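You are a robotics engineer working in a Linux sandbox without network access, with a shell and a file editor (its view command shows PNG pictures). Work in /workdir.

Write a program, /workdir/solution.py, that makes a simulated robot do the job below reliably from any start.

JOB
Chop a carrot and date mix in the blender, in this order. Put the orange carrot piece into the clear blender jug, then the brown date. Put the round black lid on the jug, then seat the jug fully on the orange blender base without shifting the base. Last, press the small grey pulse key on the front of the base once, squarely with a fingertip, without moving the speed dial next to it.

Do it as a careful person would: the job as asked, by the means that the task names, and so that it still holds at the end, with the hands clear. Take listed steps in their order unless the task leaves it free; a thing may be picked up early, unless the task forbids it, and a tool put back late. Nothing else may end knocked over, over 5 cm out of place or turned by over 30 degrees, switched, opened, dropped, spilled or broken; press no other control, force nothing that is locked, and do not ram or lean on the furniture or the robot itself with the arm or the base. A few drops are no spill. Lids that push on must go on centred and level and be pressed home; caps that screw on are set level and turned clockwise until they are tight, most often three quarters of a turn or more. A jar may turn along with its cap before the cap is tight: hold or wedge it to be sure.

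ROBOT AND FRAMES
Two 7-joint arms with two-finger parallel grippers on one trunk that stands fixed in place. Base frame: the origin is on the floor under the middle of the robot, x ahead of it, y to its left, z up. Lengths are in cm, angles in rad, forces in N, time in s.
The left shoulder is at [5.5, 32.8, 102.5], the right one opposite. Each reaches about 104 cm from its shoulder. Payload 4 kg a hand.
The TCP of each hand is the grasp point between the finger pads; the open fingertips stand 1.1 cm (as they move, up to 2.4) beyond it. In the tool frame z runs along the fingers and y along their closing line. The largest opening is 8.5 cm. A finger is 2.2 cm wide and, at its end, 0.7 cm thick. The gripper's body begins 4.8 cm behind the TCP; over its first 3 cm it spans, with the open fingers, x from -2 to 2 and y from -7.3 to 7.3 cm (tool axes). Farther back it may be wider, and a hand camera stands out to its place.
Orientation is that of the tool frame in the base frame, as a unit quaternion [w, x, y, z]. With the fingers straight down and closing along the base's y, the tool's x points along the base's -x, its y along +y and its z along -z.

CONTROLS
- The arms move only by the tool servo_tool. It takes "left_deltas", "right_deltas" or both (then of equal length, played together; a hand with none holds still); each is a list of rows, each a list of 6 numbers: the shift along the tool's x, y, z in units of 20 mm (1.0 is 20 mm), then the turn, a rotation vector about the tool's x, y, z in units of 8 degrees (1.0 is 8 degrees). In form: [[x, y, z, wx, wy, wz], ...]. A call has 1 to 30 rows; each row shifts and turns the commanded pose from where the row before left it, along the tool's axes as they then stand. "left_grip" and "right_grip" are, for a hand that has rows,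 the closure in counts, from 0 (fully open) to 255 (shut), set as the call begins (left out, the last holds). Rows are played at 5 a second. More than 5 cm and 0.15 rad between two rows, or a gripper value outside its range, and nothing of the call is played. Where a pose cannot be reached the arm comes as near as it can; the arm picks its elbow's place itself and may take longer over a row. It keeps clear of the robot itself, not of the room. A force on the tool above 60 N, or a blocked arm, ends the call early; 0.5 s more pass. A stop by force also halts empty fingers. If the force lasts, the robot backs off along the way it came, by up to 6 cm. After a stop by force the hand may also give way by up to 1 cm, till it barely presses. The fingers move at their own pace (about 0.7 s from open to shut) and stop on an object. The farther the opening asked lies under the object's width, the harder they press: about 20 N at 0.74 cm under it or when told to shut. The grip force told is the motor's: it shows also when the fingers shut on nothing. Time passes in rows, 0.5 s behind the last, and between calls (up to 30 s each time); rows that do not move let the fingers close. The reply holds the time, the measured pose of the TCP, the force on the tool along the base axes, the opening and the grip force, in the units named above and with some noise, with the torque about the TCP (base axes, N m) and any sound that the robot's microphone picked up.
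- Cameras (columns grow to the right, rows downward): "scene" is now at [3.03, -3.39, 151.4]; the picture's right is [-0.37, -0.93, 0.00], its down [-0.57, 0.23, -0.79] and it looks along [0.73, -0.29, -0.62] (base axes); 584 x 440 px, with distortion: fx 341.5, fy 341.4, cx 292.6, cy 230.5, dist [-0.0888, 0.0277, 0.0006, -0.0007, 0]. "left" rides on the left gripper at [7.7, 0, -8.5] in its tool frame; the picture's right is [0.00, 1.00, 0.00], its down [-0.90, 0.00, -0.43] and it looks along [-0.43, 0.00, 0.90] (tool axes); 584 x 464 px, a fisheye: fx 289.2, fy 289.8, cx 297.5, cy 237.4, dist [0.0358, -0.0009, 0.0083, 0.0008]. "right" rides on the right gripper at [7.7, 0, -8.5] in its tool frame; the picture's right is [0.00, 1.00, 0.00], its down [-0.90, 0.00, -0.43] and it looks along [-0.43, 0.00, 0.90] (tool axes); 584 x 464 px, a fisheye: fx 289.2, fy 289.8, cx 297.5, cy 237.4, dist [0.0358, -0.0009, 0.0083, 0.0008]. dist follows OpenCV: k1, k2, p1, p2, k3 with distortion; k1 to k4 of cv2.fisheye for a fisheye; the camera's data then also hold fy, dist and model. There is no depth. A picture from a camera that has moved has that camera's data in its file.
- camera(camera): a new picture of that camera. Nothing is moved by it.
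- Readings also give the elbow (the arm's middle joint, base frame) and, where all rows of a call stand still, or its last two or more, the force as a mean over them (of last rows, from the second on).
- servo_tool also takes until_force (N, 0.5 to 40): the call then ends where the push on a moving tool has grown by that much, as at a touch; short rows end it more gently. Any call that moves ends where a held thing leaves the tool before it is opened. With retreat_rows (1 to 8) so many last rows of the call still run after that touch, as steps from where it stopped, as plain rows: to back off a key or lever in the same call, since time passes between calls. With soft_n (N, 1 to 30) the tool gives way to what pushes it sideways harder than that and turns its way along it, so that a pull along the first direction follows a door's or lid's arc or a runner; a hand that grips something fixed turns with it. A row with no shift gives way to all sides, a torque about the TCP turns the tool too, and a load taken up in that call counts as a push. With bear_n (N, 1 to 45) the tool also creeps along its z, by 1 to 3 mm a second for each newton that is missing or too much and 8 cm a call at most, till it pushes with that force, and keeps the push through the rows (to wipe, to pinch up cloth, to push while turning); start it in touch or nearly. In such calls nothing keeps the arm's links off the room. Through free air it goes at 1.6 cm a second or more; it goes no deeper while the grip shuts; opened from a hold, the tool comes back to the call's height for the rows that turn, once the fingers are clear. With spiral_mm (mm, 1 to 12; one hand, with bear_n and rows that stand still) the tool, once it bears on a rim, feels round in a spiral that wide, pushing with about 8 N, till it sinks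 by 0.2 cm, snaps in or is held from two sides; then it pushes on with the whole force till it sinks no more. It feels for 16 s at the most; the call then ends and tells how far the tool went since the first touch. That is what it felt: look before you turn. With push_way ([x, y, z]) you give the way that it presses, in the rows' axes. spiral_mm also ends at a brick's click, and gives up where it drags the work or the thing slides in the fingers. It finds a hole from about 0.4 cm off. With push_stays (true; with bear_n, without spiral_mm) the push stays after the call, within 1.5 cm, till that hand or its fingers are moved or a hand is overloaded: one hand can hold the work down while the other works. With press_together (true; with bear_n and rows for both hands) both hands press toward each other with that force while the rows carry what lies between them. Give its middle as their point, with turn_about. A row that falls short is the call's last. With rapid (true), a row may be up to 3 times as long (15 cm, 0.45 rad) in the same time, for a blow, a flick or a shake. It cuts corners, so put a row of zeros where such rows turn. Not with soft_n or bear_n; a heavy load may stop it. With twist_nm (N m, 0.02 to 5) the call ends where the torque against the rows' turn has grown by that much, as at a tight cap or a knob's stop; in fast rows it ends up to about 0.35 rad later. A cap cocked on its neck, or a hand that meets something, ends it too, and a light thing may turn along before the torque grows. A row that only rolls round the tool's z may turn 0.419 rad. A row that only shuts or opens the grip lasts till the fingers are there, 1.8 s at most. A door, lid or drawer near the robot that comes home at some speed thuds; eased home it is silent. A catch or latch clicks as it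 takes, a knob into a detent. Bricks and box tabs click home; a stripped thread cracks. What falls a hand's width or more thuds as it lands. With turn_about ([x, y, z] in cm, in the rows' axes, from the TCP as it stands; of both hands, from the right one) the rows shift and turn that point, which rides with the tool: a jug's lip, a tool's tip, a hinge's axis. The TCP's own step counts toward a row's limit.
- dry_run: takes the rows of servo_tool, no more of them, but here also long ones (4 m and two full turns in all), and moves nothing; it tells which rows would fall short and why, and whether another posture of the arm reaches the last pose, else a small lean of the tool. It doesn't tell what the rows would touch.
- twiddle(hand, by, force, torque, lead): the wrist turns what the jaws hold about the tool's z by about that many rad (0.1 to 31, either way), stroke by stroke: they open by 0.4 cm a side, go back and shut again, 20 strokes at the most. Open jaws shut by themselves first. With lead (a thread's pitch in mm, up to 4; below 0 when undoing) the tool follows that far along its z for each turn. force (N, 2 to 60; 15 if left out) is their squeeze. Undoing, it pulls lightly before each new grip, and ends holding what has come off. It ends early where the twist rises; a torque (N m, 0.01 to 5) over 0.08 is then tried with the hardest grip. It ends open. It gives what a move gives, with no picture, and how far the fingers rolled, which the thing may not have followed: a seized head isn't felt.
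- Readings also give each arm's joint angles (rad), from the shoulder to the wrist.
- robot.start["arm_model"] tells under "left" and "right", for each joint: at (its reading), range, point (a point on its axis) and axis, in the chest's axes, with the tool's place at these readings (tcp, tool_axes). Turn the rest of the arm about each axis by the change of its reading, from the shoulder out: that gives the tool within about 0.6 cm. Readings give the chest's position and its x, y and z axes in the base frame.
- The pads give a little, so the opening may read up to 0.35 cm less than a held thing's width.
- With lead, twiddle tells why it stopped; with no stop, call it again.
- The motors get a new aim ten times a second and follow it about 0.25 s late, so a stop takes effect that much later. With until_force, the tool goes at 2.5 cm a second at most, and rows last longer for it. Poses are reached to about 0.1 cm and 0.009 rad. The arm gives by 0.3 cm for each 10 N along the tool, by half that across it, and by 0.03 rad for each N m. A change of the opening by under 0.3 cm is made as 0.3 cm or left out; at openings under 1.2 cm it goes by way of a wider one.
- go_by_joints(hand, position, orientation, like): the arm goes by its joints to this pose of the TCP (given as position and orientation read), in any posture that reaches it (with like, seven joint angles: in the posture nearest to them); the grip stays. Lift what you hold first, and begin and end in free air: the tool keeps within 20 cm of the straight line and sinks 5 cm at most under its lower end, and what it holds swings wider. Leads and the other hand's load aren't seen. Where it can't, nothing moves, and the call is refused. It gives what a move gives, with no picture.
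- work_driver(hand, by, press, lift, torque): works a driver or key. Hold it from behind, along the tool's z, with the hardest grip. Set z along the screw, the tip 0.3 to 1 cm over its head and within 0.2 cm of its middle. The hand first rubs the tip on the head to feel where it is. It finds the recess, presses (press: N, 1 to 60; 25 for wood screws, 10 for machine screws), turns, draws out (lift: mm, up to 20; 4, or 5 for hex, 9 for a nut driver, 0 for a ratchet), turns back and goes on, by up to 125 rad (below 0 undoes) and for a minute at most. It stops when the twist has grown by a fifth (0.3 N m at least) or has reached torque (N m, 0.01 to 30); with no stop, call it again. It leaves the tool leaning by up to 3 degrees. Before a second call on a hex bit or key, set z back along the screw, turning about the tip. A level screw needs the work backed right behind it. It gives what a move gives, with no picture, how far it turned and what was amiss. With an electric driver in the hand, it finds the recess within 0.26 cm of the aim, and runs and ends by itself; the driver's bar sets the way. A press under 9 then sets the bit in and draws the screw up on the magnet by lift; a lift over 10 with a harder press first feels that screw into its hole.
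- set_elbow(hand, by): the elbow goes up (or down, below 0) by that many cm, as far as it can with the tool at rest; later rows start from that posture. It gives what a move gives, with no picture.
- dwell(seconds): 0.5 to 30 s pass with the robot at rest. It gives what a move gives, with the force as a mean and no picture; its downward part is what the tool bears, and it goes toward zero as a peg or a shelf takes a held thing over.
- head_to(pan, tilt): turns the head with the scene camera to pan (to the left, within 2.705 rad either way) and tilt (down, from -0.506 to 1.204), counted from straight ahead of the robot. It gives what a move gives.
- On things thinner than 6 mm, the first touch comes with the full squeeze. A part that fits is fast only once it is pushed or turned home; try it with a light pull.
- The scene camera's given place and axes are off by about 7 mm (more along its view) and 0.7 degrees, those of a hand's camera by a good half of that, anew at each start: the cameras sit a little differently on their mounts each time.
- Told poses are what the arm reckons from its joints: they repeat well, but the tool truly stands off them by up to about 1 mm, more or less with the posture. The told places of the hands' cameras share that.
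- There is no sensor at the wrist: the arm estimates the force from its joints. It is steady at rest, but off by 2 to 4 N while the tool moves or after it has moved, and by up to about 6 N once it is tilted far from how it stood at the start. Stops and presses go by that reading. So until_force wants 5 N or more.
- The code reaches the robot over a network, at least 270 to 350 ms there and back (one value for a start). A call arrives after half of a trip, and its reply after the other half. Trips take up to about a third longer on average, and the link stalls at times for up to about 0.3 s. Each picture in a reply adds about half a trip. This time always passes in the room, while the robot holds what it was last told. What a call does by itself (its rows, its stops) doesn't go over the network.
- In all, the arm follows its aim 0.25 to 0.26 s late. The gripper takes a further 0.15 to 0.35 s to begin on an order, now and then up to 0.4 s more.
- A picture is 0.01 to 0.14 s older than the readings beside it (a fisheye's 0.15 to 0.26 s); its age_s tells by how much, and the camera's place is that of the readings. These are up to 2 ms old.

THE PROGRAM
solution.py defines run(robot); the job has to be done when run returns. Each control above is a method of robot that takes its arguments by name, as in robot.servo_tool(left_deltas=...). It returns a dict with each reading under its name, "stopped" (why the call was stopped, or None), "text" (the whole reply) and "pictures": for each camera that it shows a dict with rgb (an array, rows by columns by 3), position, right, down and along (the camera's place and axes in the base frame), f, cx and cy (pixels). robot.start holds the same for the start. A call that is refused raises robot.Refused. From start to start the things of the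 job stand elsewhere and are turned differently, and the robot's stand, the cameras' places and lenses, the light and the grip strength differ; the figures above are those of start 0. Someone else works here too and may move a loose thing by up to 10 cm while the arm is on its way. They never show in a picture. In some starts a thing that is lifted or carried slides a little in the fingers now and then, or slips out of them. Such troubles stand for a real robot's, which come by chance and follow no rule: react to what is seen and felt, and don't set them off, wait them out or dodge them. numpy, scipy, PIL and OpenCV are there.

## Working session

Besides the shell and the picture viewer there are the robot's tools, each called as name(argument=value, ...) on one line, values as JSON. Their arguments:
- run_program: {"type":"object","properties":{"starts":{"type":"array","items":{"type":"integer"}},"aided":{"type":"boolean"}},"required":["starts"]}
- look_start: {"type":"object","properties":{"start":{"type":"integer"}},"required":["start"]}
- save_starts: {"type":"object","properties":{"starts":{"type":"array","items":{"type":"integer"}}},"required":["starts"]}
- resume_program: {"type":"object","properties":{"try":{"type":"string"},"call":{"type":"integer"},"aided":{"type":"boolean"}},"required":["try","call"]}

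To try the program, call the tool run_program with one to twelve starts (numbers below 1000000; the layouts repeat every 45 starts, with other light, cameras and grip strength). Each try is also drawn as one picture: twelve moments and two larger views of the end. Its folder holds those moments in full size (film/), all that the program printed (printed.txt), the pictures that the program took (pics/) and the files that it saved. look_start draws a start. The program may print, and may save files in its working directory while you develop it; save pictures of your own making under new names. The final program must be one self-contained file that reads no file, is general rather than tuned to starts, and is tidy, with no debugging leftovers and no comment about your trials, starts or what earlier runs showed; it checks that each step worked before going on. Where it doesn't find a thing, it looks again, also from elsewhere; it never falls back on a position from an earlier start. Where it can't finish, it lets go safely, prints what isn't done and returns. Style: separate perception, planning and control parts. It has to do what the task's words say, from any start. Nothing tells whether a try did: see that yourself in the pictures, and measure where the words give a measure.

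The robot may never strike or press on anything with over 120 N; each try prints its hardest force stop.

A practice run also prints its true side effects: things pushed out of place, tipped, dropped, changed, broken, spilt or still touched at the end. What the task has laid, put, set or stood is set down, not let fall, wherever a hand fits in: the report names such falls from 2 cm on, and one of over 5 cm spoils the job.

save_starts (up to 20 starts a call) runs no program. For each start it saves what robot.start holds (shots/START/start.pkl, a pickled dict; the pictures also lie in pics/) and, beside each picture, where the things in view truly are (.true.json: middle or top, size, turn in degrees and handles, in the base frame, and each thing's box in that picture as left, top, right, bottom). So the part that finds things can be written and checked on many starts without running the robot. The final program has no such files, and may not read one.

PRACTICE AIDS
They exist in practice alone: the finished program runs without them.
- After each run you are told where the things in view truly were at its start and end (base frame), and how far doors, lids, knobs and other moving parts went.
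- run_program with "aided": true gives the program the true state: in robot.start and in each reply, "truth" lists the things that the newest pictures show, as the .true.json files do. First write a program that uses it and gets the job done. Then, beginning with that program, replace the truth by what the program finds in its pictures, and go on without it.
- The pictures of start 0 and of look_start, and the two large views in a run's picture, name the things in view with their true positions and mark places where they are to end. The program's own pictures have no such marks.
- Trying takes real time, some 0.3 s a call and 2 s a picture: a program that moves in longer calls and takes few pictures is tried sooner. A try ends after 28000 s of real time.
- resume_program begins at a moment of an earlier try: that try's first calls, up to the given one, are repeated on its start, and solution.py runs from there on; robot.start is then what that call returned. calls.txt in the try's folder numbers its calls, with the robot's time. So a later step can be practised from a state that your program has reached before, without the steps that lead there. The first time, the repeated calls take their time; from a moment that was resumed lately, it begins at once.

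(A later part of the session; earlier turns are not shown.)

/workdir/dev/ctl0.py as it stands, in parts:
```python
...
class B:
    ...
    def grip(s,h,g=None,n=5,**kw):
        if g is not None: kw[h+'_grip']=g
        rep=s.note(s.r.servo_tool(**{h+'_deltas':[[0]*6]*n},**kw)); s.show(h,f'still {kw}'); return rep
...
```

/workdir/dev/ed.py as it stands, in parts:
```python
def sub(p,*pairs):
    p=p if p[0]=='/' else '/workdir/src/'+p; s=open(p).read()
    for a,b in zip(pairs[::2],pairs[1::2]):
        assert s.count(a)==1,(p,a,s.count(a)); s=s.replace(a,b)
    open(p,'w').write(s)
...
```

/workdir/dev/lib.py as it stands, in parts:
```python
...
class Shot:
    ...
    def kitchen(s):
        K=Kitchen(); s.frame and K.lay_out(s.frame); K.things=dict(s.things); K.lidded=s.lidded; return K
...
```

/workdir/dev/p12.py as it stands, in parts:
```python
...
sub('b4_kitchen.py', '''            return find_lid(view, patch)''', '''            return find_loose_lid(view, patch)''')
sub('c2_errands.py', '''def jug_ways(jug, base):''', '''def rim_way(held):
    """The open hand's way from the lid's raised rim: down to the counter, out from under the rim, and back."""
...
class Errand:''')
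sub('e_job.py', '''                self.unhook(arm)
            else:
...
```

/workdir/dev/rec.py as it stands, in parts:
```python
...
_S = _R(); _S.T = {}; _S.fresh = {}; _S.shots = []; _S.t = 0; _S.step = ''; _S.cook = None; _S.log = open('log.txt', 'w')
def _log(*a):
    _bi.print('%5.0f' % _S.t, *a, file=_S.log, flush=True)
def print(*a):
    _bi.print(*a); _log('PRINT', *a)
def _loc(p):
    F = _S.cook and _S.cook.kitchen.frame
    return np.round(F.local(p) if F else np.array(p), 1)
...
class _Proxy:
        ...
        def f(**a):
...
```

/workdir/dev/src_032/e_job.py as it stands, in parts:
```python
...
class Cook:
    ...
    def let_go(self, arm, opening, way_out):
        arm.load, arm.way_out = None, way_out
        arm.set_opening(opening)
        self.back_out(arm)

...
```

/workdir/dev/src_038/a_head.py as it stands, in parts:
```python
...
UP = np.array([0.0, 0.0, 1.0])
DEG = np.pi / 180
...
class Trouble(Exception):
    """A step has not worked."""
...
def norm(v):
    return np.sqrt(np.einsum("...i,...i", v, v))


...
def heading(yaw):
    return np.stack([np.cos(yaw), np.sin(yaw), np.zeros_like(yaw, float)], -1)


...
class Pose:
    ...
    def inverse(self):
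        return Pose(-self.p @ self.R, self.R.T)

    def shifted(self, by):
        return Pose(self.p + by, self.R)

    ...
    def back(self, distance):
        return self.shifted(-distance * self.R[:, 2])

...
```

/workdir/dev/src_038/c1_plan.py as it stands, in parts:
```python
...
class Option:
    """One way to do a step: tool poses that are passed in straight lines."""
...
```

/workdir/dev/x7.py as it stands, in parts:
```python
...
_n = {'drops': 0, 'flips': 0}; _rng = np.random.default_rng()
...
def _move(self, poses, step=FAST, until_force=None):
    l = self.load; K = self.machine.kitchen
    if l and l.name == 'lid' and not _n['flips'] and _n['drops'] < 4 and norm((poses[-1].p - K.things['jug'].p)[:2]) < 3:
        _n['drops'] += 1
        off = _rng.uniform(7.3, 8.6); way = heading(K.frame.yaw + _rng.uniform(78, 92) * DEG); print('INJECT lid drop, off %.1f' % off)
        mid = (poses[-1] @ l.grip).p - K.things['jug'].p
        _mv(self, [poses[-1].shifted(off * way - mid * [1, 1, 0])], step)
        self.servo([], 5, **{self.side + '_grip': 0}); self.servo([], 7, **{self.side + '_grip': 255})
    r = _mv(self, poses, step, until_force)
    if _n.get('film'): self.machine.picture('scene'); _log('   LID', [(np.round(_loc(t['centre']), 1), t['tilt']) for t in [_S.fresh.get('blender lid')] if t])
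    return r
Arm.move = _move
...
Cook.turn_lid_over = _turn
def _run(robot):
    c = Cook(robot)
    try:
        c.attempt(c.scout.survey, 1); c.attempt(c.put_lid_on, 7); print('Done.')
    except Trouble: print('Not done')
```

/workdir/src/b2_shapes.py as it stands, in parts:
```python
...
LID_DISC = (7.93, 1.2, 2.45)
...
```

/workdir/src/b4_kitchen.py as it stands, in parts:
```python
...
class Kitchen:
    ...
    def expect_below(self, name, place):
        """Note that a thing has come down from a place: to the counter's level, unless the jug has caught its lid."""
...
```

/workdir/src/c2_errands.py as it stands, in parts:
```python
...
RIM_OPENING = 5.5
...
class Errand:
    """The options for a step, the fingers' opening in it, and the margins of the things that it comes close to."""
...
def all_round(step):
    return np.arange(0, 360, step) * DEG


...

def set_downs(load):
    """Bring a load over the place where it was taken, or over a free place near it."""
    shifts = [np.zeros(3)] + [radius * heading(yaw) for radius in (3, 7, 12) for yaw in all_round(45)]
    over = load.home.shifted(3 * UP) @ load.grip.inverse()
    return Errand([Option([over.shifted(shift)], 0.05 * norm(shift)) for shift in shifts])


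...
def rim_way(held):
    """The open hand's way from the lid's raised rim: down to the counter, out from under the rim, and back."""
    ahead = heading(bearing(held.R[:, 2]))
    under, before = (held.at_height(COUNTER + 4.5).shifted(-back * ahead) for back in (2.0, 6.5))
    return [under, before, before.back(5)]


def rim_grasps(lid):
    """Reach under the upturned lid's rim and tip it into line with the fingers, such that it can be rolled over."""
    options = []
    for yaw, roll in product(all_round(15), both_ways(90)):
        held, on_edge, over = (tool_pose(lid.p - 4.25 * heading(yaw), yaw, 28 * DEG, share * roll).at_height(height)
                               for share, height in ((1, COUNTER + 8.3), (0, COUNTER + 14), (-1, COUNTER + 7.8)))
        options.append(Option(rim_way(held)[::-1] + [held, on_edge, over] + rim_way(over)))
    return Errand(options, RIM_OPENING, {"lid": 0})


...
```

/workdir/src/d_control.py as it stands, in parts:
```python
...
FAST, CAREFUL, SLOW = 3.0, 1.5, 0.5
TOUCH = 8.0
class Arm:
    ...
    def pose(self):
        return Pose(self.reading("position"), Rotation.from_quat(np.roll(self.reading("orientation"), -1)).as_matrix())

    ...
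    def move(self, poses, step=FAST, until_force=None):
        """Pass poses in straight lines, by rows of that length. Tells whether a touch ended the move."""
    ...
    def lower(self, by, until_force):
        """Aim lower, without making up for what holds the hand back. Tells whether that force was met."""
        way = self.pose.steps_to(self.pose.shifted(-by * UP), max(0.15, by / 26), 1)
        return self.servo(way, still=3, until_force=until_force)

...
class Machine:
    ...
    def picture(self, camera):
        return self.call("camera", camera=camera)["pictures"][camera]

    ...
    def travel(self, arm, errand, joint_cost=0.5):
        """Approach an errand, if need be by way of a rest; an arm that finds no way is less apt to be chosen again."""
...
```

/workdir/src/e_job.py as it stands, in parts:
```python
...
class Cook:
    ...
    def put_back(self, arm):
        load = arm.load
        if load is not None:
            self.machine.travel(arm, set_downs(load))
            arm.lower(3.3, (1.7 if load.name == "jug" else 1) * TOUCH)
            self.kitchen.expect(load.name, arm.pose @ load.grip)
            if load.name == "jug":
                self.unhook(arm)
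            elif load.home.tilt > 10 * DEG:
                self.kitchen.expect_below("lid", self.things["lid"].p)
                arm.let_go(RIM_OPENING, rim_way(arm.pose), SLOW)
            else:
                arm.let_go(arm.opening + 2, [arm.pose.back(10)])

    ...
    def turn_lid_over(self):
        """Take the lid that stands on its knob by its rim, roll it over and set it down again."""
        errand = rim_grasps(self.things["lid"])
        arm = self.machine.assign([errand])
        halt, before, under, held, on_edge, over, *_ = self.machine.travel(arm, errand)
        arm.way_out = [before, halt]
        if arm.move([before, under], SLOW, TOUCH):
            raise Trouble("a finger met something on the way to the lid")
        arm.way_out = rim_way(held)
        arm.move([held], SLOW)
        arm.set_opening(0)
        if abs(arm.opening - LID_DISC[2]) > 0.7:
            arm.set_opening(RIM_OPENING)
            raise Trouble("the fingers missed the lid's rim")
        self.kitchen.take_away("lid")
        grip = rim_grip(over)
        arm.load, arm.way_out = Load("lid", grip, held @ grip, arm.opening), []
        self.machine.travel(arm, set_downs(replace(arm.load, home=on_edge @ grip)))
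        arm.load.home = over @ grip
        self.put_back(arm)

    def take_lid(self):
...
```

```bash
cd /workdir && cat > dev/p14.py <<'E'
from ed import *
sub('e_job.py','''            elif load.home.tilt > 10 * DEG:
                self.kitchen.expect_below("lid", self.things["lid"].p)
                arm.let_go(RIM_OPENING, rim_way(arm.pose), SLOW)
''','',
'''        self.machine.travel(arm, set_downs(replace(arm.load, home=on_edge @ grip)))
        arm.load.home = over @ grip
        self.put_back(arm)
''','''        _, over, _ = self.machine.travel(arm, lid_rolls(on_edge, over))
        arm.move([over], CAREFUL)
        arm.load.home = over.shifted(-3 * UP) @ grip
        arm.lower(4, TOUCH)
        self.kitchen.expect_below("lid", arm.load.home.p)
        arm.let_go(RIM_OPENING, rim_way(over), SLOW)
''')
sub('c2_errands.py','''def set_downs(load):
    """Bring a load over the place where it was taken, or over a free place near it."""
    shifts = [np.zeros(3)] + [radius * heading(yaw) for radius in (3, 7, 12) for yaw in all_round(45)]
    over = load.home.shifted(3 * UP) @ load.grip.inverse()
    return Errand([Option([over.shifted(shift)], 0.05 * norm(shift)) for shift in shifts])
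''','''def hovers(poses):
    """Pass a little above these poses, or above a free place near them."""
    shifts = [np.zeros(3)] + [radius * heading(yaw) for radius in (3, 7, 12) for yaw in all_round(45)]
    return Errand([Option([pose.shifted(shift + 3 * UP) for pose in poses], 0.05 * norm(shift)) for shift in shifts])


def set_downs(load):
    """Bring a load over the place where it was taken."""
    return hovers([load.home @ load.grip.inverse()])
''', 'COUNTER + 7.8','COUNTER + 8')
sub('e_job.py','lid_rolls(on_edge, over)','hovers([on_edge, over, over.back(12)])')
E
dev/py p14.py && cd dev && UPTURN=1 ./py mock.py 33 39 15 && cd .. && sh dev/build.sh dev/x7.py
```

```text
 upturned [-13.  49.] 33 7 Trouble: the right arm does not get to its aim.
Done.
     lr {'servo': 33, 'joints': 0, 'pics': 7} t 105 cpu 6 gap (5.1, 'right', 14, 'put_lid_on') [3.3]
 upturned [-11.  47.] 39 4 Done.
     lr {'servo': 27, 'joints': 2, 'pics': 7} t 102 cpu 7 gap (4.6, 'right', 14, 'put_lid_on') [2.4]
 upturned [-12.  74.] 15 40 Done.
     ll {'servo': 30, 'joints': 0, 'pics': 7} t 102 cpu 4 gap (2.1, 'left', 2, 'put_lid_on') [0.9]
2363 solution.py
```

run_program(starts=[450521,700912,6,20], aided=true)

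```text
start 450521: the program ran to its end; ended at 211 s after 87 calls; force stops 0; side effects: blender lid on the floor; blender lid was dropped, not set down; picture: runs/039_start450521/film.png
truly, at the start (base frame, cm): carrot piece middle [51.1, -37.5, 86.3], turned 139.0 degrees; blender jar middle [20.1, -74.5, 97.5], turned 94.0 degrees; date middle [58.2, -43.9, 85.8], turned -136.0 degrees; blender lid middle [36.8, -57.7, 87.5], turned 139.0 degrees; blender jar mouth top [22.4, -74.3, 109.9], turned 94.0 degrees; blender drive top [23.0, -102.6, 101.5], turned -131.0 degrees; blender speed dial middle [16.0, -93.7, 95.7], turned to 0.0 degrees (shut 0.0, open 100.0); steel table spoon middle [56.9, -55.3, 94.1], turned -41.0 degrees; steel table spoon middle [63.0, -53.9, 94.1], turned -113.0 degrees; steel table spoon middle [56.5, -61.5, 94.1], turned 31.0 degrees; steel table spoon middle [66.1, -59.2, 94.0], turned 175.0 degrees; cutlery basket middle [61.0, -58.8, 91.5], turned 139.0 degrees; steel table spoon middle [62.1, -63.8, 94.0], turned 103.0 degrees; faceted water tumbler middle [87.8, -25.8, 93.8], turned 139.0 degrees; faceted water tumbler middle [84.7, -16.3, 93.8], turned 139.0 degrees
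truly, at the end (base frame, cm): carrot piece middle [51.2, -35.7, 86.3], turned -66.0 degrees; blender jar middle [20.1, -74.5, 97.5], turned 94.0 degrees; date middle [64.2, -42.0, 85.8], turned -53.0 degrees; blender lid middle [36.5, -19.8, 2.6], turned -61.0 degrees; blender jar mouth top [22.4, -74.3, 109.9], turned 94.0 degrees; blender drive top [23.0, -102.6, 101.5], turned -131.0 degrees; blender speed dial middle [16.0, -93.7, 95.7], turned to 0.0 degrees (shut 0.0, open 100.0); steel table spoon middle [66.2, -59.3, 94.0], turned 175.0 degrees; steel table spoon middle [62.3, -63.9, 94.0], turned 103.0 degrees; steel table spoon middle [63.1, -54.0, 94.1], turned -113.0 degrees; steel table spoon middle [56.6, -61.6, 94.1], turned 31.0 degrees; steel table spoon middle [57.0, -55.4, 94.1], turned -41.0 degrees; cutlery basket middle [61.1, -58.9, 91.5], turned 139.0 degrees; centrifugal juicer plug middle [66.0, -83.0, 114.0], turned -131.0 degrees; centrifugal juicer cord middle [62.9, -82.1, 93.5]; centrifugal juicer middle [45.3, -77.9, 102.9], turned -131.0 degrees
truly, parts that move: blender speed dial turns from 0 (shut) to 100 (open) degrees: 0 at the start, 0 to 0 on the way, 0 at the end; juicer switch turns from 0 (shut) to 44 (open) degrees: -0 at the start, -0 to -0 on the way, -0 at the end; blender beater turns from 0 (shut) to 360 (open) degrees: -0 at the start, -0 to -0 on the way, 0 at the end; blender pulse key slides from 0 (shut) to 4 (open) mm: -0 at the start, -0 to -0 on the way, -0 at the end
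INJECT lid drop, off 8.0
Trouble: the lid slipped out of the fingers.
INJECT lid drop, off 8.2
Trouble: the lid slipped out of the fingers.
Trouble: neither arm finds room for it.
Trouble: neither arm finds room for it.
Trouble: neither arm finds room for it.
Trouble: neither arm finds room for it.
Trouble: neither arm finds room for it.
Not done
t 209 real 383 cpu 61 pics 40

start 700912: the program ran to its end; ended at 166 s after 63 calls; force stops 0; side effects: none; picture: runs/039_start700912/film.png
truly, at the start (base frame, cm): carrot piece middle [56.1, 7.0, 86.3], turned -180.0 degrees; blender jar middle [57.1, -41.3, 97.5], turned 135.0 degrees; date middle [63.1, 1.3, 85.8], turned 110.0 degrees; blender lid middle [57.0, -15.1, 87.5], turned -93.0 degrees; blender jar mouth top [58.7, -39.7, 109.9], turned 135.0 degrees; blender pulse key middle [67.3, -64.7, 96.4], slid to -0.0 (shut 0.0, open 0.4); blender speed dial middle [66.6, -58.5, 95.7], turned to 0.0 degrees (shut 0.0, open 100.0); blender beater middle [58.7, -39.7, 88.0], turned to -0.0 degrees (shut 0.0, open 360.0); juicer switch middle [72.6, -35.8, 91.5], turned to -0.0 degrees (shut 0.0, open 44.0); centrifugal juicer middle [78.3, -27.3, 102.9], turned -90.0 degrees; faceted water tumbler middle [67.5, 45.0, 93.8], turned -180.0 degrees; steel table spoon middle [75.9, -7.6, 94.1], turned 72.0 degrees; steel table spoon middle [72.2, -2.6, 94.1], turned 0.0 degrees; faceted water tumbler middle [69.7, 54.8, 93.8], turned -180.0 degrees; faceted water tumbler middle [76.1, 39.9, 93.8], turned -180.0 degrees; blender middle [77.7, -60.6, 93.9], turned -90.0 degrees
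truly, at the end (base frame, cm): carrot piece middle [57.3, 9.2, 86.3], turned -3.0 degrees; blender jar middle [57.1, -41.3, 97.5], turned 135.0 degrees; date middle [63.4, 1.4, 85.8], turned 113.0 degrees; blender lid middle [58.5, -39.7, 111.3], turned 83.0 degrees; blender jar mouth top [58.7, -39.7, 109.9], turned 135.0 degrees; blender drive top [77.8, -60.6, 101.5], turned -90.0 degrees; blender pulse key middle [67.3, -64.7, 96.4], slid to -0.0 (shut 0.0, open 0.4); blender speed dial middle [66.6, -58.5, 95.7], turned to 0.0 degrees (shut 0.0, open 100.0); steel table spoon middle [72.2, -2.6, 94.1], turned 0.0 degrees; steel table spoon middle [75.9, 2.4, 94.1], turned -72.0 degrees; cutlery basket middle [77.5, -2.6, 91.5], turned -180.0 degrees; steel table spoon middle [75.9, -7.6, 94.1], turned 72.0 degrees; faceted water tumbler middle [67.5, 45.0, 93.8], turned -180.0 degrees; steel table spoon middle [81.7, 0.4, 94.0], turned -144.0 degrees; blender beater middle [58.7, -39.7, 88.0], turned to 0.0 degrees (shut 0.0, open 360.0); faceted water tumbler middle [76.1, 39.9, 93.8], turned -180.0 degrees
truly, parts that move: blender pulse key slides from 0 (shut) to 4 (open) mm: -0 at the start, -0 to -0 on the way, -0 at the end; blender speed dial turns from 0 (shut) to 100 (open) degrees: 0 at the start, 0 to 0 on the way, 0 at the end; blender beater turns from 0 (shut) to 360 (open) degrees: -0 at the start, -0 to -0 on the way, 0 at the end; juicer switch turns from 0 (shut) to 44 (open) degrees: -0 at the start, -0 to -0 on the way, -0 at the end; tin low cupboard door turns from 0 (shut) to 100 (open) degrees: 0 at the start, 0 to 0 on the way, 0 at the end
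INJECT lid drop, off 8.6
Trouble: the lid slipped out of the fingers.
FLIP
Done.
t 165 real 287 cpu 18 pics 16

start 6: the program ran to its end; ended at 169 s after 64 calls; force stops 0; side effects: none; picture: runs/039_start6/film.png
truly, at the start (base frame, cm): carrot piece middle [32.3, 48.1, 86.3], turned -133.0 degrees; blender jar middle [68.0, 15.5, 97.5], turned -178.0 degrees; date middle [30.4, 54.5, 85.8], turned 67.0 degrees; blender lid middle [51.9, 32.9, 87.5], turned -133.0 degrees; blender jar mouth top [67.9, 17.8, 109.9], turned -178.0 degrees; blender drive top [96.2, 17.2, 101.5], turned -43.0 degrees; blender speed dial middle [87.0, 10.6, 95.7], turned to 0.0 degrees (shut 0.0, open 100.0); 20 litre water bottle middle [51.5, -38.9, 111.0], turned -133.0 degrees; dish liquid bottle middle [35.5, -47.2, 102.9], turned -103.0 degrees; steel table spoon middle [50.3, 53.1, 94.1], turned 47.0 degrees; steel table spoon middle [49.3, 59.2, 94.1], turned -25.0 degrees; cutlery basket middle [54.0, 57.0, 91.5], turned -133.0 degrees; steel table spoon middle [59.1, 58.0, 94.0], turned -169.0 degrees; steel table spoon middle [54.7, 62.1, 94.0], turned -97.0 degrees; 10 litre water bottle middle [73.9, -31.2, 108.0], turned -133.0 degrees; centrifugal juicer middle [72.5, 40.6, 102.9], turned -43.0 degrees
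truly, at the end (base frame, cm): carrot piece middle [32.3, 48.1, 86.3], turned -133.0 degrees; blender jar middle [68.0, 15.5, 97.5], turned -178.0 degrees; date middle [30.4, 54.5, 85.8], turned 67.0 degrees; blender lid middle [67.8, 17.8, 111.3], turned 25.0 degrees; blender jar mouth top [67.9, 17.8, 109.9], turned -178.0 degrees; blender drive top [96.2, 17.2, 101.5], turned -43.0 degrees; blender pulse key middle [91.9, 6.8, 96.4], slid to -0.0 (shut 0.0, open 0.4); blender speed dial middle [87.0, 10.6, 95.7], turned to 0.0 degrees (shut 0.0, open 100.0); 20 litre water bottle middle [51.5, -38.9, 111.0], turned -133.0 degrees; dish liquid bottle middle [35.5, -47.2, 102.9], turned -103.0 degrees; blender beater middle [67.9, 17.8, 88.0], turned to 0.0 degrees (shut 0.0, open 360.0); juicer switch middle [74.7, 30.6, 91.5], turned to -0.0 degrees (shut 0.0, open 44.0); centrifugal juicer middle [72.5, 40.6, 102.9], turned -43.0 degrees; 10 litre water bottle middle [73.9, -31.2, 108.0], turned -133.0 degrees; blender middle [96.2, 17.1, 93.9], turned -43.0 degrees; steel table spoon middle [56.6, 52.4, 94.1], turned 119.0 degrees
truly, parts that move: blender speed dial turns from 0 (shut) to 100 (open) degrees: 0 at the start, 0 to 0 on the way, 0 at the end; blender beater turns from 0 (shut) to 360 (open) degrees: -0 at the start, -0 to -0 on the way, 0 at the end; juicer switch turns from 0 (shut) to 44 (open) degrees: -0 at the start, -0 to -0 on the way, -0 at the end; blender pulse key slides from 0 (shut) to 4 (open) mm: -0 at the start, -0 to -0 on the way, -0 at the end
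INJECT lid drop, off 8.2
Trouble: the lid slipped out of the fingers.
FLIP
Done.
t 168 real 304 cpu 21 pics 15

start 20: the program ran to its end; ended at 378 s after 166 calls; force stops 0; side effects: none; picture: runs/039_start20/film.png
truly, at the start (base frame, cm): carrot piece middle [54.8, 13.2, 86.3], turned -174.0 degrees; blender jar middle [60.4, -34.8, 97.5], turned 141.0 degrees; date middle [62.9, 6.2, 85.8], turned -140.0 degrees; blender lid middle [59.6, -11.1, 87.5], turned -174.0 degrees; blender jar mouth top [61.8, -33.0, 109.9], turned 141.0 degrees; blender drive top [82.8, -52.0, 101.5], turned -84.0 degrees; blender speed dial middle [71.5, -51.0, 95.7], turned to 0.0 degrees (shut 0.0, open 100.0); blender beater middle [61.8, -33.0, 88.0], turned to -0.0 degrees (shut 0.0, open 360.0); faceted water tumbler middle [62.4, 52.1, 93.8], turned -174.0 degrees; 20 litre water bottle middle [12.3, -65.2, 111.0], turned -174.0 degrees; faceted water tumbler middle [71.5, 47.9, 93.8], turned -174.0 degrees; 10 litre water bottle middle [34.3, -74.0, 108.0], turned -174.0 degrees; faceted water tumbler middle [63.7, 62.1, 93.8], turned -174.0 degrees; juicer switch middle [75.3, -27.8, 91.5], turned to -0.0 degrees (shut 0.0, open 44.0)
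truly, at the end (base frame, cm): carrot piece middle [52.3, 14.2, 86.3], turned -5.0 degrees; blender jar middle [60.4, -34.8, 97.5], turned 141.0 degrees; date middle [65.8, 15.8, 85.8], turned -59.0 degrees; blender lid middle [59.9, 19.6, 88.6], turned -94.0 degrees; blender jar mouth top [61.8, -33.0, 109.9], turned 141.0 degrees; blender drive top [82.8, -52.0, 101.5], turned -84.0 degrees; steel table spoon middle [71.7, 5.1, 94.1], turned 6.0 degrees; steel table spoon middle [74.9, 10.5, 94.1], turned -66.0 degrees; steel table spoon middle [75.9, 0.6, 94.1], turned 78.0 degrees; cutlery basket middle [77.0, 5.7, 91.5], turned -174.0 degrees; steel table spoon middle [80.9, 9.1, 94.0], turned -138.0 degrees; steel table spoon middle [81.5, 3.1, 94.0], turned 150.0 degrees; faceted water tumbler middle [62.4, 52.1, 93.8], turned -174.0 degrees; faceted water tumbler middle [63.7, 62.1, 93.8], turned -174.0 degrees; centrifugal juicer middle [80.2, -18.8, 102.9], turned -84.0 degrees; blender beater middle [61.8, -33.0, 88.0], turned to 0.0 degrees (shut 0.0, open 360.0)
truly, parts that move: blender speed dial turns from 0 (shut) to 100 (open) degrees: 0 at the start, 0 to 0 on the way, 0 at the end; blender beater turns from 0 (shut) to 360 (open) degrees: -0 at the start, -0 to -0 on the way, 0 at the end; juicer switch turns from 0 (shut) to 44 (open) degrees: -0 at the start, -0 to -0 on the way, -0 at the end; blender pulse key slides from 0 (shut) to 4 (open) mm: -0 at the start, -0 to -0 on the way, -0 at the end
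INJECT lid drop, off 7.6
Trouble: the lid slipped out of the fingers.
FLIP
Trouble: the lid was not found.
Trouble: neither arm finds room for it.
Trouble: neither arm finds room for it.
Trouble: neither arm finds room for it.
Trouble: the lid was not found.
FLIP
FLIP
Trouble: the lid has not stayed with its knob up.
Not done
t 376 real 670 cpu 67 pics 49
```

```bash
cd /workdir; awk '/FLIP/{f=1} f' runs/039_start700912/log.txt | grep -v 'PIC\|see .* \(base\|carrot\|date\|jug\)' | head -36 | cut -c1-150; echo; awk '/INJECT/{f=1} f' runs/039_start20/log.txt | grep 'LID\|PRINT\|see .* lid\|grip' | head -44 | cut -c1-130
```

```text
   60 PRINT FLIP
   60 plan R cost 0.24 (0.18) lead 1 route None yaw 49 pitch 59 [ 1.33 -0.    0.48  1.58 -0.01  1.04 -1.54]
   65    R servo 9  [-41.   63.9  32.6] F [ 0.8  0.4 -0.1] w 8.53
   65    LID [(array([-23.6,  59.2,   2.7]), 179)]
   68    L servo 7 _grip=90 [-40.3  94.5  28. ] F [-0.8 -0.6  2.2] w 5.51
   68 plan L cost 0.82 (0.00) lead None route 2 yaw -75 pitch 28 [-0.38  0.69 -0.28  2.09  1.75 -0.92  1.11]
   76    L JOINTS err 0.05 q [-0.99  0.21 -1.04  1.94  0.66  0.18 -0.69] [-15.2  96.2  26.6] F [-2.8 -5.2 -2.5] w 5.51
   82    L JOINTS err 0.01 q [-0.38  0.69 -0.28  2.09  1.75 -0.92  1.11] [-27.6  73.9   6.9] F [-2.3 -5.8 -0.4] w 5.51
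   82 plan L cost 0.05 (0.00) lead 1 route None yaw -75 pitch 28 [-0.38  0.7  -0.29  2.09  1.75 -0.91  1.11]
   83    L servo 2  [-27.6  73.9   6.9] F [-2.2 -5.8 -0.3] w 5.51
   83    LID [(array([-23.6,  59.2,   2.7]), 179)]
   89    L servo 22 force=8.0 [-25.3  65.2   4.4] F [-2.4 -4.5  0.6] w 5.51
   89    LID [(array([-23.6,  59.2,   2.7]), 179)]
   92    L servo 10  [-24.8  63.4   8.3] F [-3.4 -3.7  0.9] w 5.51
   92    LID [(array([-23.4,  58.1,   3.4]), 159)]
   95    L servo 7 _grip=255 [-24.8  63.4   8.3] F [-3.3 -3.9  0.9] w 2.92
   95 plan L cost 0.62 (0.15) lead 1 route None yaw -75 pitch 28 [-0.15  0.53 -0.28  1.87  1.8  -0.89 -0.91]
   98    L servo 8  [-23.7  64.4  12.6] F [-3.5 -4.9 -2.1] w 2.92
   98    LID [(array([-22.8,  58.1,   8.4]), 130)]
  101    L servo 8  [-22.6  65.4  17. ] F [-3.7 -6.3 -2.1] w 2.92
  101    LID [(array([-22. ,  58.6,  13.5]), 91)]
  108    L servo 28  [-22.7  65.5  11. ] F [-2.5 -4.5 -0.4] w 2.79
  108    LID [(array([-21. ,  58.2,   7.6]), 35)]
  115    L servo 29 force=8.0 [-22.7  65.7   7.2] F [-2.  -2.6  5.2] w 2.75
  118    L servo 7 _grip=90 [-22.7  65.7   7.2] F [-2.  -4.8 -0.4] w 5.47
  124    L servo 27  [-25.5  75.9   6.8] F [-3.4 -6.6 -2.3] w 5.47
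  124    LID [(array([-21.6,  59.3,   2.9]), 2)]
  124 plan R cost 0.30 (0.23) lead 1 route None yaw -20 pitch 72 [ 1.03  0.62  0.51  1.32 -0.04  1.09 -0.96]
  128    R servo 10  [-23.5  60.5  12.9] F [-0.4 -0.1  0.5] w 8.53
  128       see 10 r lid s0.75 n48 err [ 0.    0.06 -0.02]
  133    R servo 18 force=8.0 [-21.6  59.4   5.6] F [0.  0.5 1.1] w 8.47
  136    R servo 7 _grip=255 [-21.6  59.4   5.8] F [0.5 0.1 2.6] w 5.85
  138    R servo 5  [-21.6  59.3  10.5] F [ 0.2 -0.2 -2.5] w 5.85
  138 plan R cost 0.53 (0.09) lead 1 route None yaw -14 pitch 71 [ 0.82  0.41  0.51  0.92 -0.01  1.6  -0.63]
  141    R servo 10  [-22.8  50.1  35.4] F [-0.1  0.4 -0.1] w 5.68
  147    R servo 21  [-19.2  20.9  33.9] F [0.4 0.9 0. ] w 5.68

   29 PRINT INJECT lid drop, off 7.6
   37    R servo 5 _grip=0 [-17.4  28.7  33.5] F [0.2 0.  1. ] w 8.52 !! heard: thud
   40    R servo 7 _grip=255 [-17.4  28.7  33.6] F [-0.1  0.   1.1] w 0.0
   40 PRINT Trouble: the lid slipped out of the fingers.
   40       see 5 s lid s0.84 n48 err [ 1.42  0.06 -0.05]
   54    R servo 7 _grip=0 [-18.5  64.1  11.6] F [-1.4  0.6  2.4] w 8.52
   54       see 6 r lid s0.84 n41 err [-0.08  0.07  1.54]
   57       see 7 r lid s0.85 n47 err [-0.07  0.06  1.51]
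   57 PRINT FLIP
   62    R servo 7 _grip=90 [-20.2  64.3  13.2] F [-2.9  1.1  1. ] w 5.52
   64    LID [(array([-15.4,  61.9,   2.7]), 179)]
   66    LID [(array([-15.4,  61.9,   2.7]), 179)]
   68    LID [(array([-15.4,  61.9,   2.7]), 179)]
   74    LID [(array([-15.4,  61.9,   2.7]), 179)]
   77    LID [(array([-14.7,  62.9,   3.8]), 163)]
   80    R servo 7 _grip=255 [-18.   58.6   8.3] F [-1.2  0.1 -0.7] w 2.92
   83    LID [(array([-15.4,  63.6,   8.9]), 132)]
   86    LID [(array([-16.5,  64. ,  13.6]), 93)]
   93    LID [(array([-17. ,  64.4,   8.1]), 34)]
  102    R servo 7 _grip=90 [-20.9  58.7   7.6] F [0.  1.4 2.4] w 5.52
  109    LID [(array([-17.1,  63.1,   4. ]), 13)]
  119    R servo 7 _grip=0 [-19.7  62.2  13. ] F [-1.7 -0.5  2.3] w 8.52
  119       see 8 r lid none
  119       see 9 s lid s0.56 n37 err [ 1.14  0.13 -1.38]
  126       see 10 r lid none
  129       see 11 r lid none
  129       see 12 s lid none
  133       see 13 r lid s0.62 n48 err [-0.55 -0.16 -1.41]
  136       see 14 r lid none
  136 PRINT Trouble: the lid was not found.
  140       see 15 r lid none
  140       see 16 s lid s0.52 n30 err [ 0.97  0.1  -1.4 ]
  148       see 17 r lid none
  151       see 18 r lid none
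  155       see 20 r lid none
  155       see 21 s lid none
  160       see 22 r lid none
  160       see 23 s lid none
  168       see 24 r lid none
  168       see 25 s lid none
  176       see 27 s lid none
  188       see 28 r lid none
  188       see 29 s lid none
  191       see 30 r lid none
```

```bash
cd /workdir && cat > dev/p15.py <<'E'
from ed import *
sub('e_job.py','if abs(arm.opening - LID_DISC[2]) > 0.7:','if not LID_DISC[2] - 0.5 < arm.opening < LID_DISC[2] + 1.3:')
E
dev/py p15.py; cd dev; cat > /tmp/tb.py <<'E'
import sys,traceback
sys.argv=['mock','33']
import lib
_i=lib.Trouble.__init__
def init(s,*a):
    print([f'{f.name}:{f.line}' for f in traceback.extract_stack()[-5:-2]]); _i(s,*a)
lib.Trouble.__init__=init
exec(open('mock.py').read())
E
UPTURN=1 V=1 ./py /tmp/tb.py | cut -c1-220
```

```text
 upturned [-13.  49.] 33 7 ['attempt:return step()', 'put_lid_on:arm = self.machine.holder("lid") or self.take_lid()', 'take_lid:arm, poses = self.scout.close_in("lid", partial(lid_grasps, jug=jug))']
   put_lid_on R cost 1.32 (0.55) lead 1 route None [-18.  48.  13.] yaw 13 pitch 50 [ 0.44  0.51  0.01  1.65  0.17  0.29 -0.23] 3s
   put_lid_on R cost 0.50 (0.00) lead 1 route None [-27.  43.   7.] yaw 23 pitch 28 [-0.36  0.81 -0.85  2.33 -0.12 -0.85 -0.88] 5s
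   put_lid_on R cost 3.31 (0.35) lead 3 route None [-22.  43.  17.] yaw 23 pitch 28 [-0.14  0.43 -0.47  2.11  0.28 -0.41  0.02] 5s
['turn_lid_over:arm.let_go(RIM_OPENING, rim_way(over), SLOW)', 'let_go:self.back_out(step)', 'back_out:self.move(way, step)']
Trouble: the right arm does not get to its aim.
['attempt:return step()', 'put_lid_on:arm = self.machine.holder("lid") or self.take_lid()', 'take_lid:arm, poses = self.scout.close_in("lid", partial(lid_grasps, jug=jug))']
   put_lid_on R cost 0.55 (0.40) lead 3 route None [-21.  48.  11.] yaw -26 pitch 50 [ 0.7   0.61 -0.01  1.53 -2.27 -0.82  1.54] 6s
['att:', 'attempt:return step()', 'put_lid_on:_, (_, over, *_) = self.scout.close_in("jug", partial(lid_placings, load=arm.load), [arm], rough=70)']
   put_lid_on R cost 1.32 (0.05) lead 3 route None [-19.  50.  35.] yaw -21 pitch 49 [ 0.63  0.54 -0.16  0.88 -2.47 -1.36  2.11] 8s
Done.
     lr {'servo': 33, 'joints': 0, 'pics': 7} t 105 cpu 7 gap (5.1, 'right', 14, 'put_lid_on') [3.3]
```

```bash
cd /workdir && cat > dev/p16.py <<'E'
from ed import *
sub('e_job.py','on_edge, over, *_ = self','on_edge, over, *_, away = self','[on_edge, over, over.back(12)]','[on_edge, over, away]')
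E
dev/py p16.py; (UPTURN=1 sh dev/mall.sh | sed ':a;N;$!ba;s/\nDone/ Done/g' > /tmp/m.txt; grep -c Done /tmp/m.txt; grep -i 'trouble\|not\|error' /tmp/m.txt | cut -c1-190)
python - <<'E'
s=open('/workdir/dev/x7.py').read()
s=s[:s.index('def _run(robot)')].replace("_n['drops'] < 4","_n['drops'] < 1").replace("    if _n.get('film'): self.machine.picture('scene'); _log('   LID', [(np.round(_loc(t['centre']), 1), t['tilt']) for t in [_S.fresh.get('blender lid')] if t])\n","")
open('/workdir/dev/x8.py','w').write(s)
E
sh dev/build.sh dev/x8.py
```

```text
45
2357 solution.py
```

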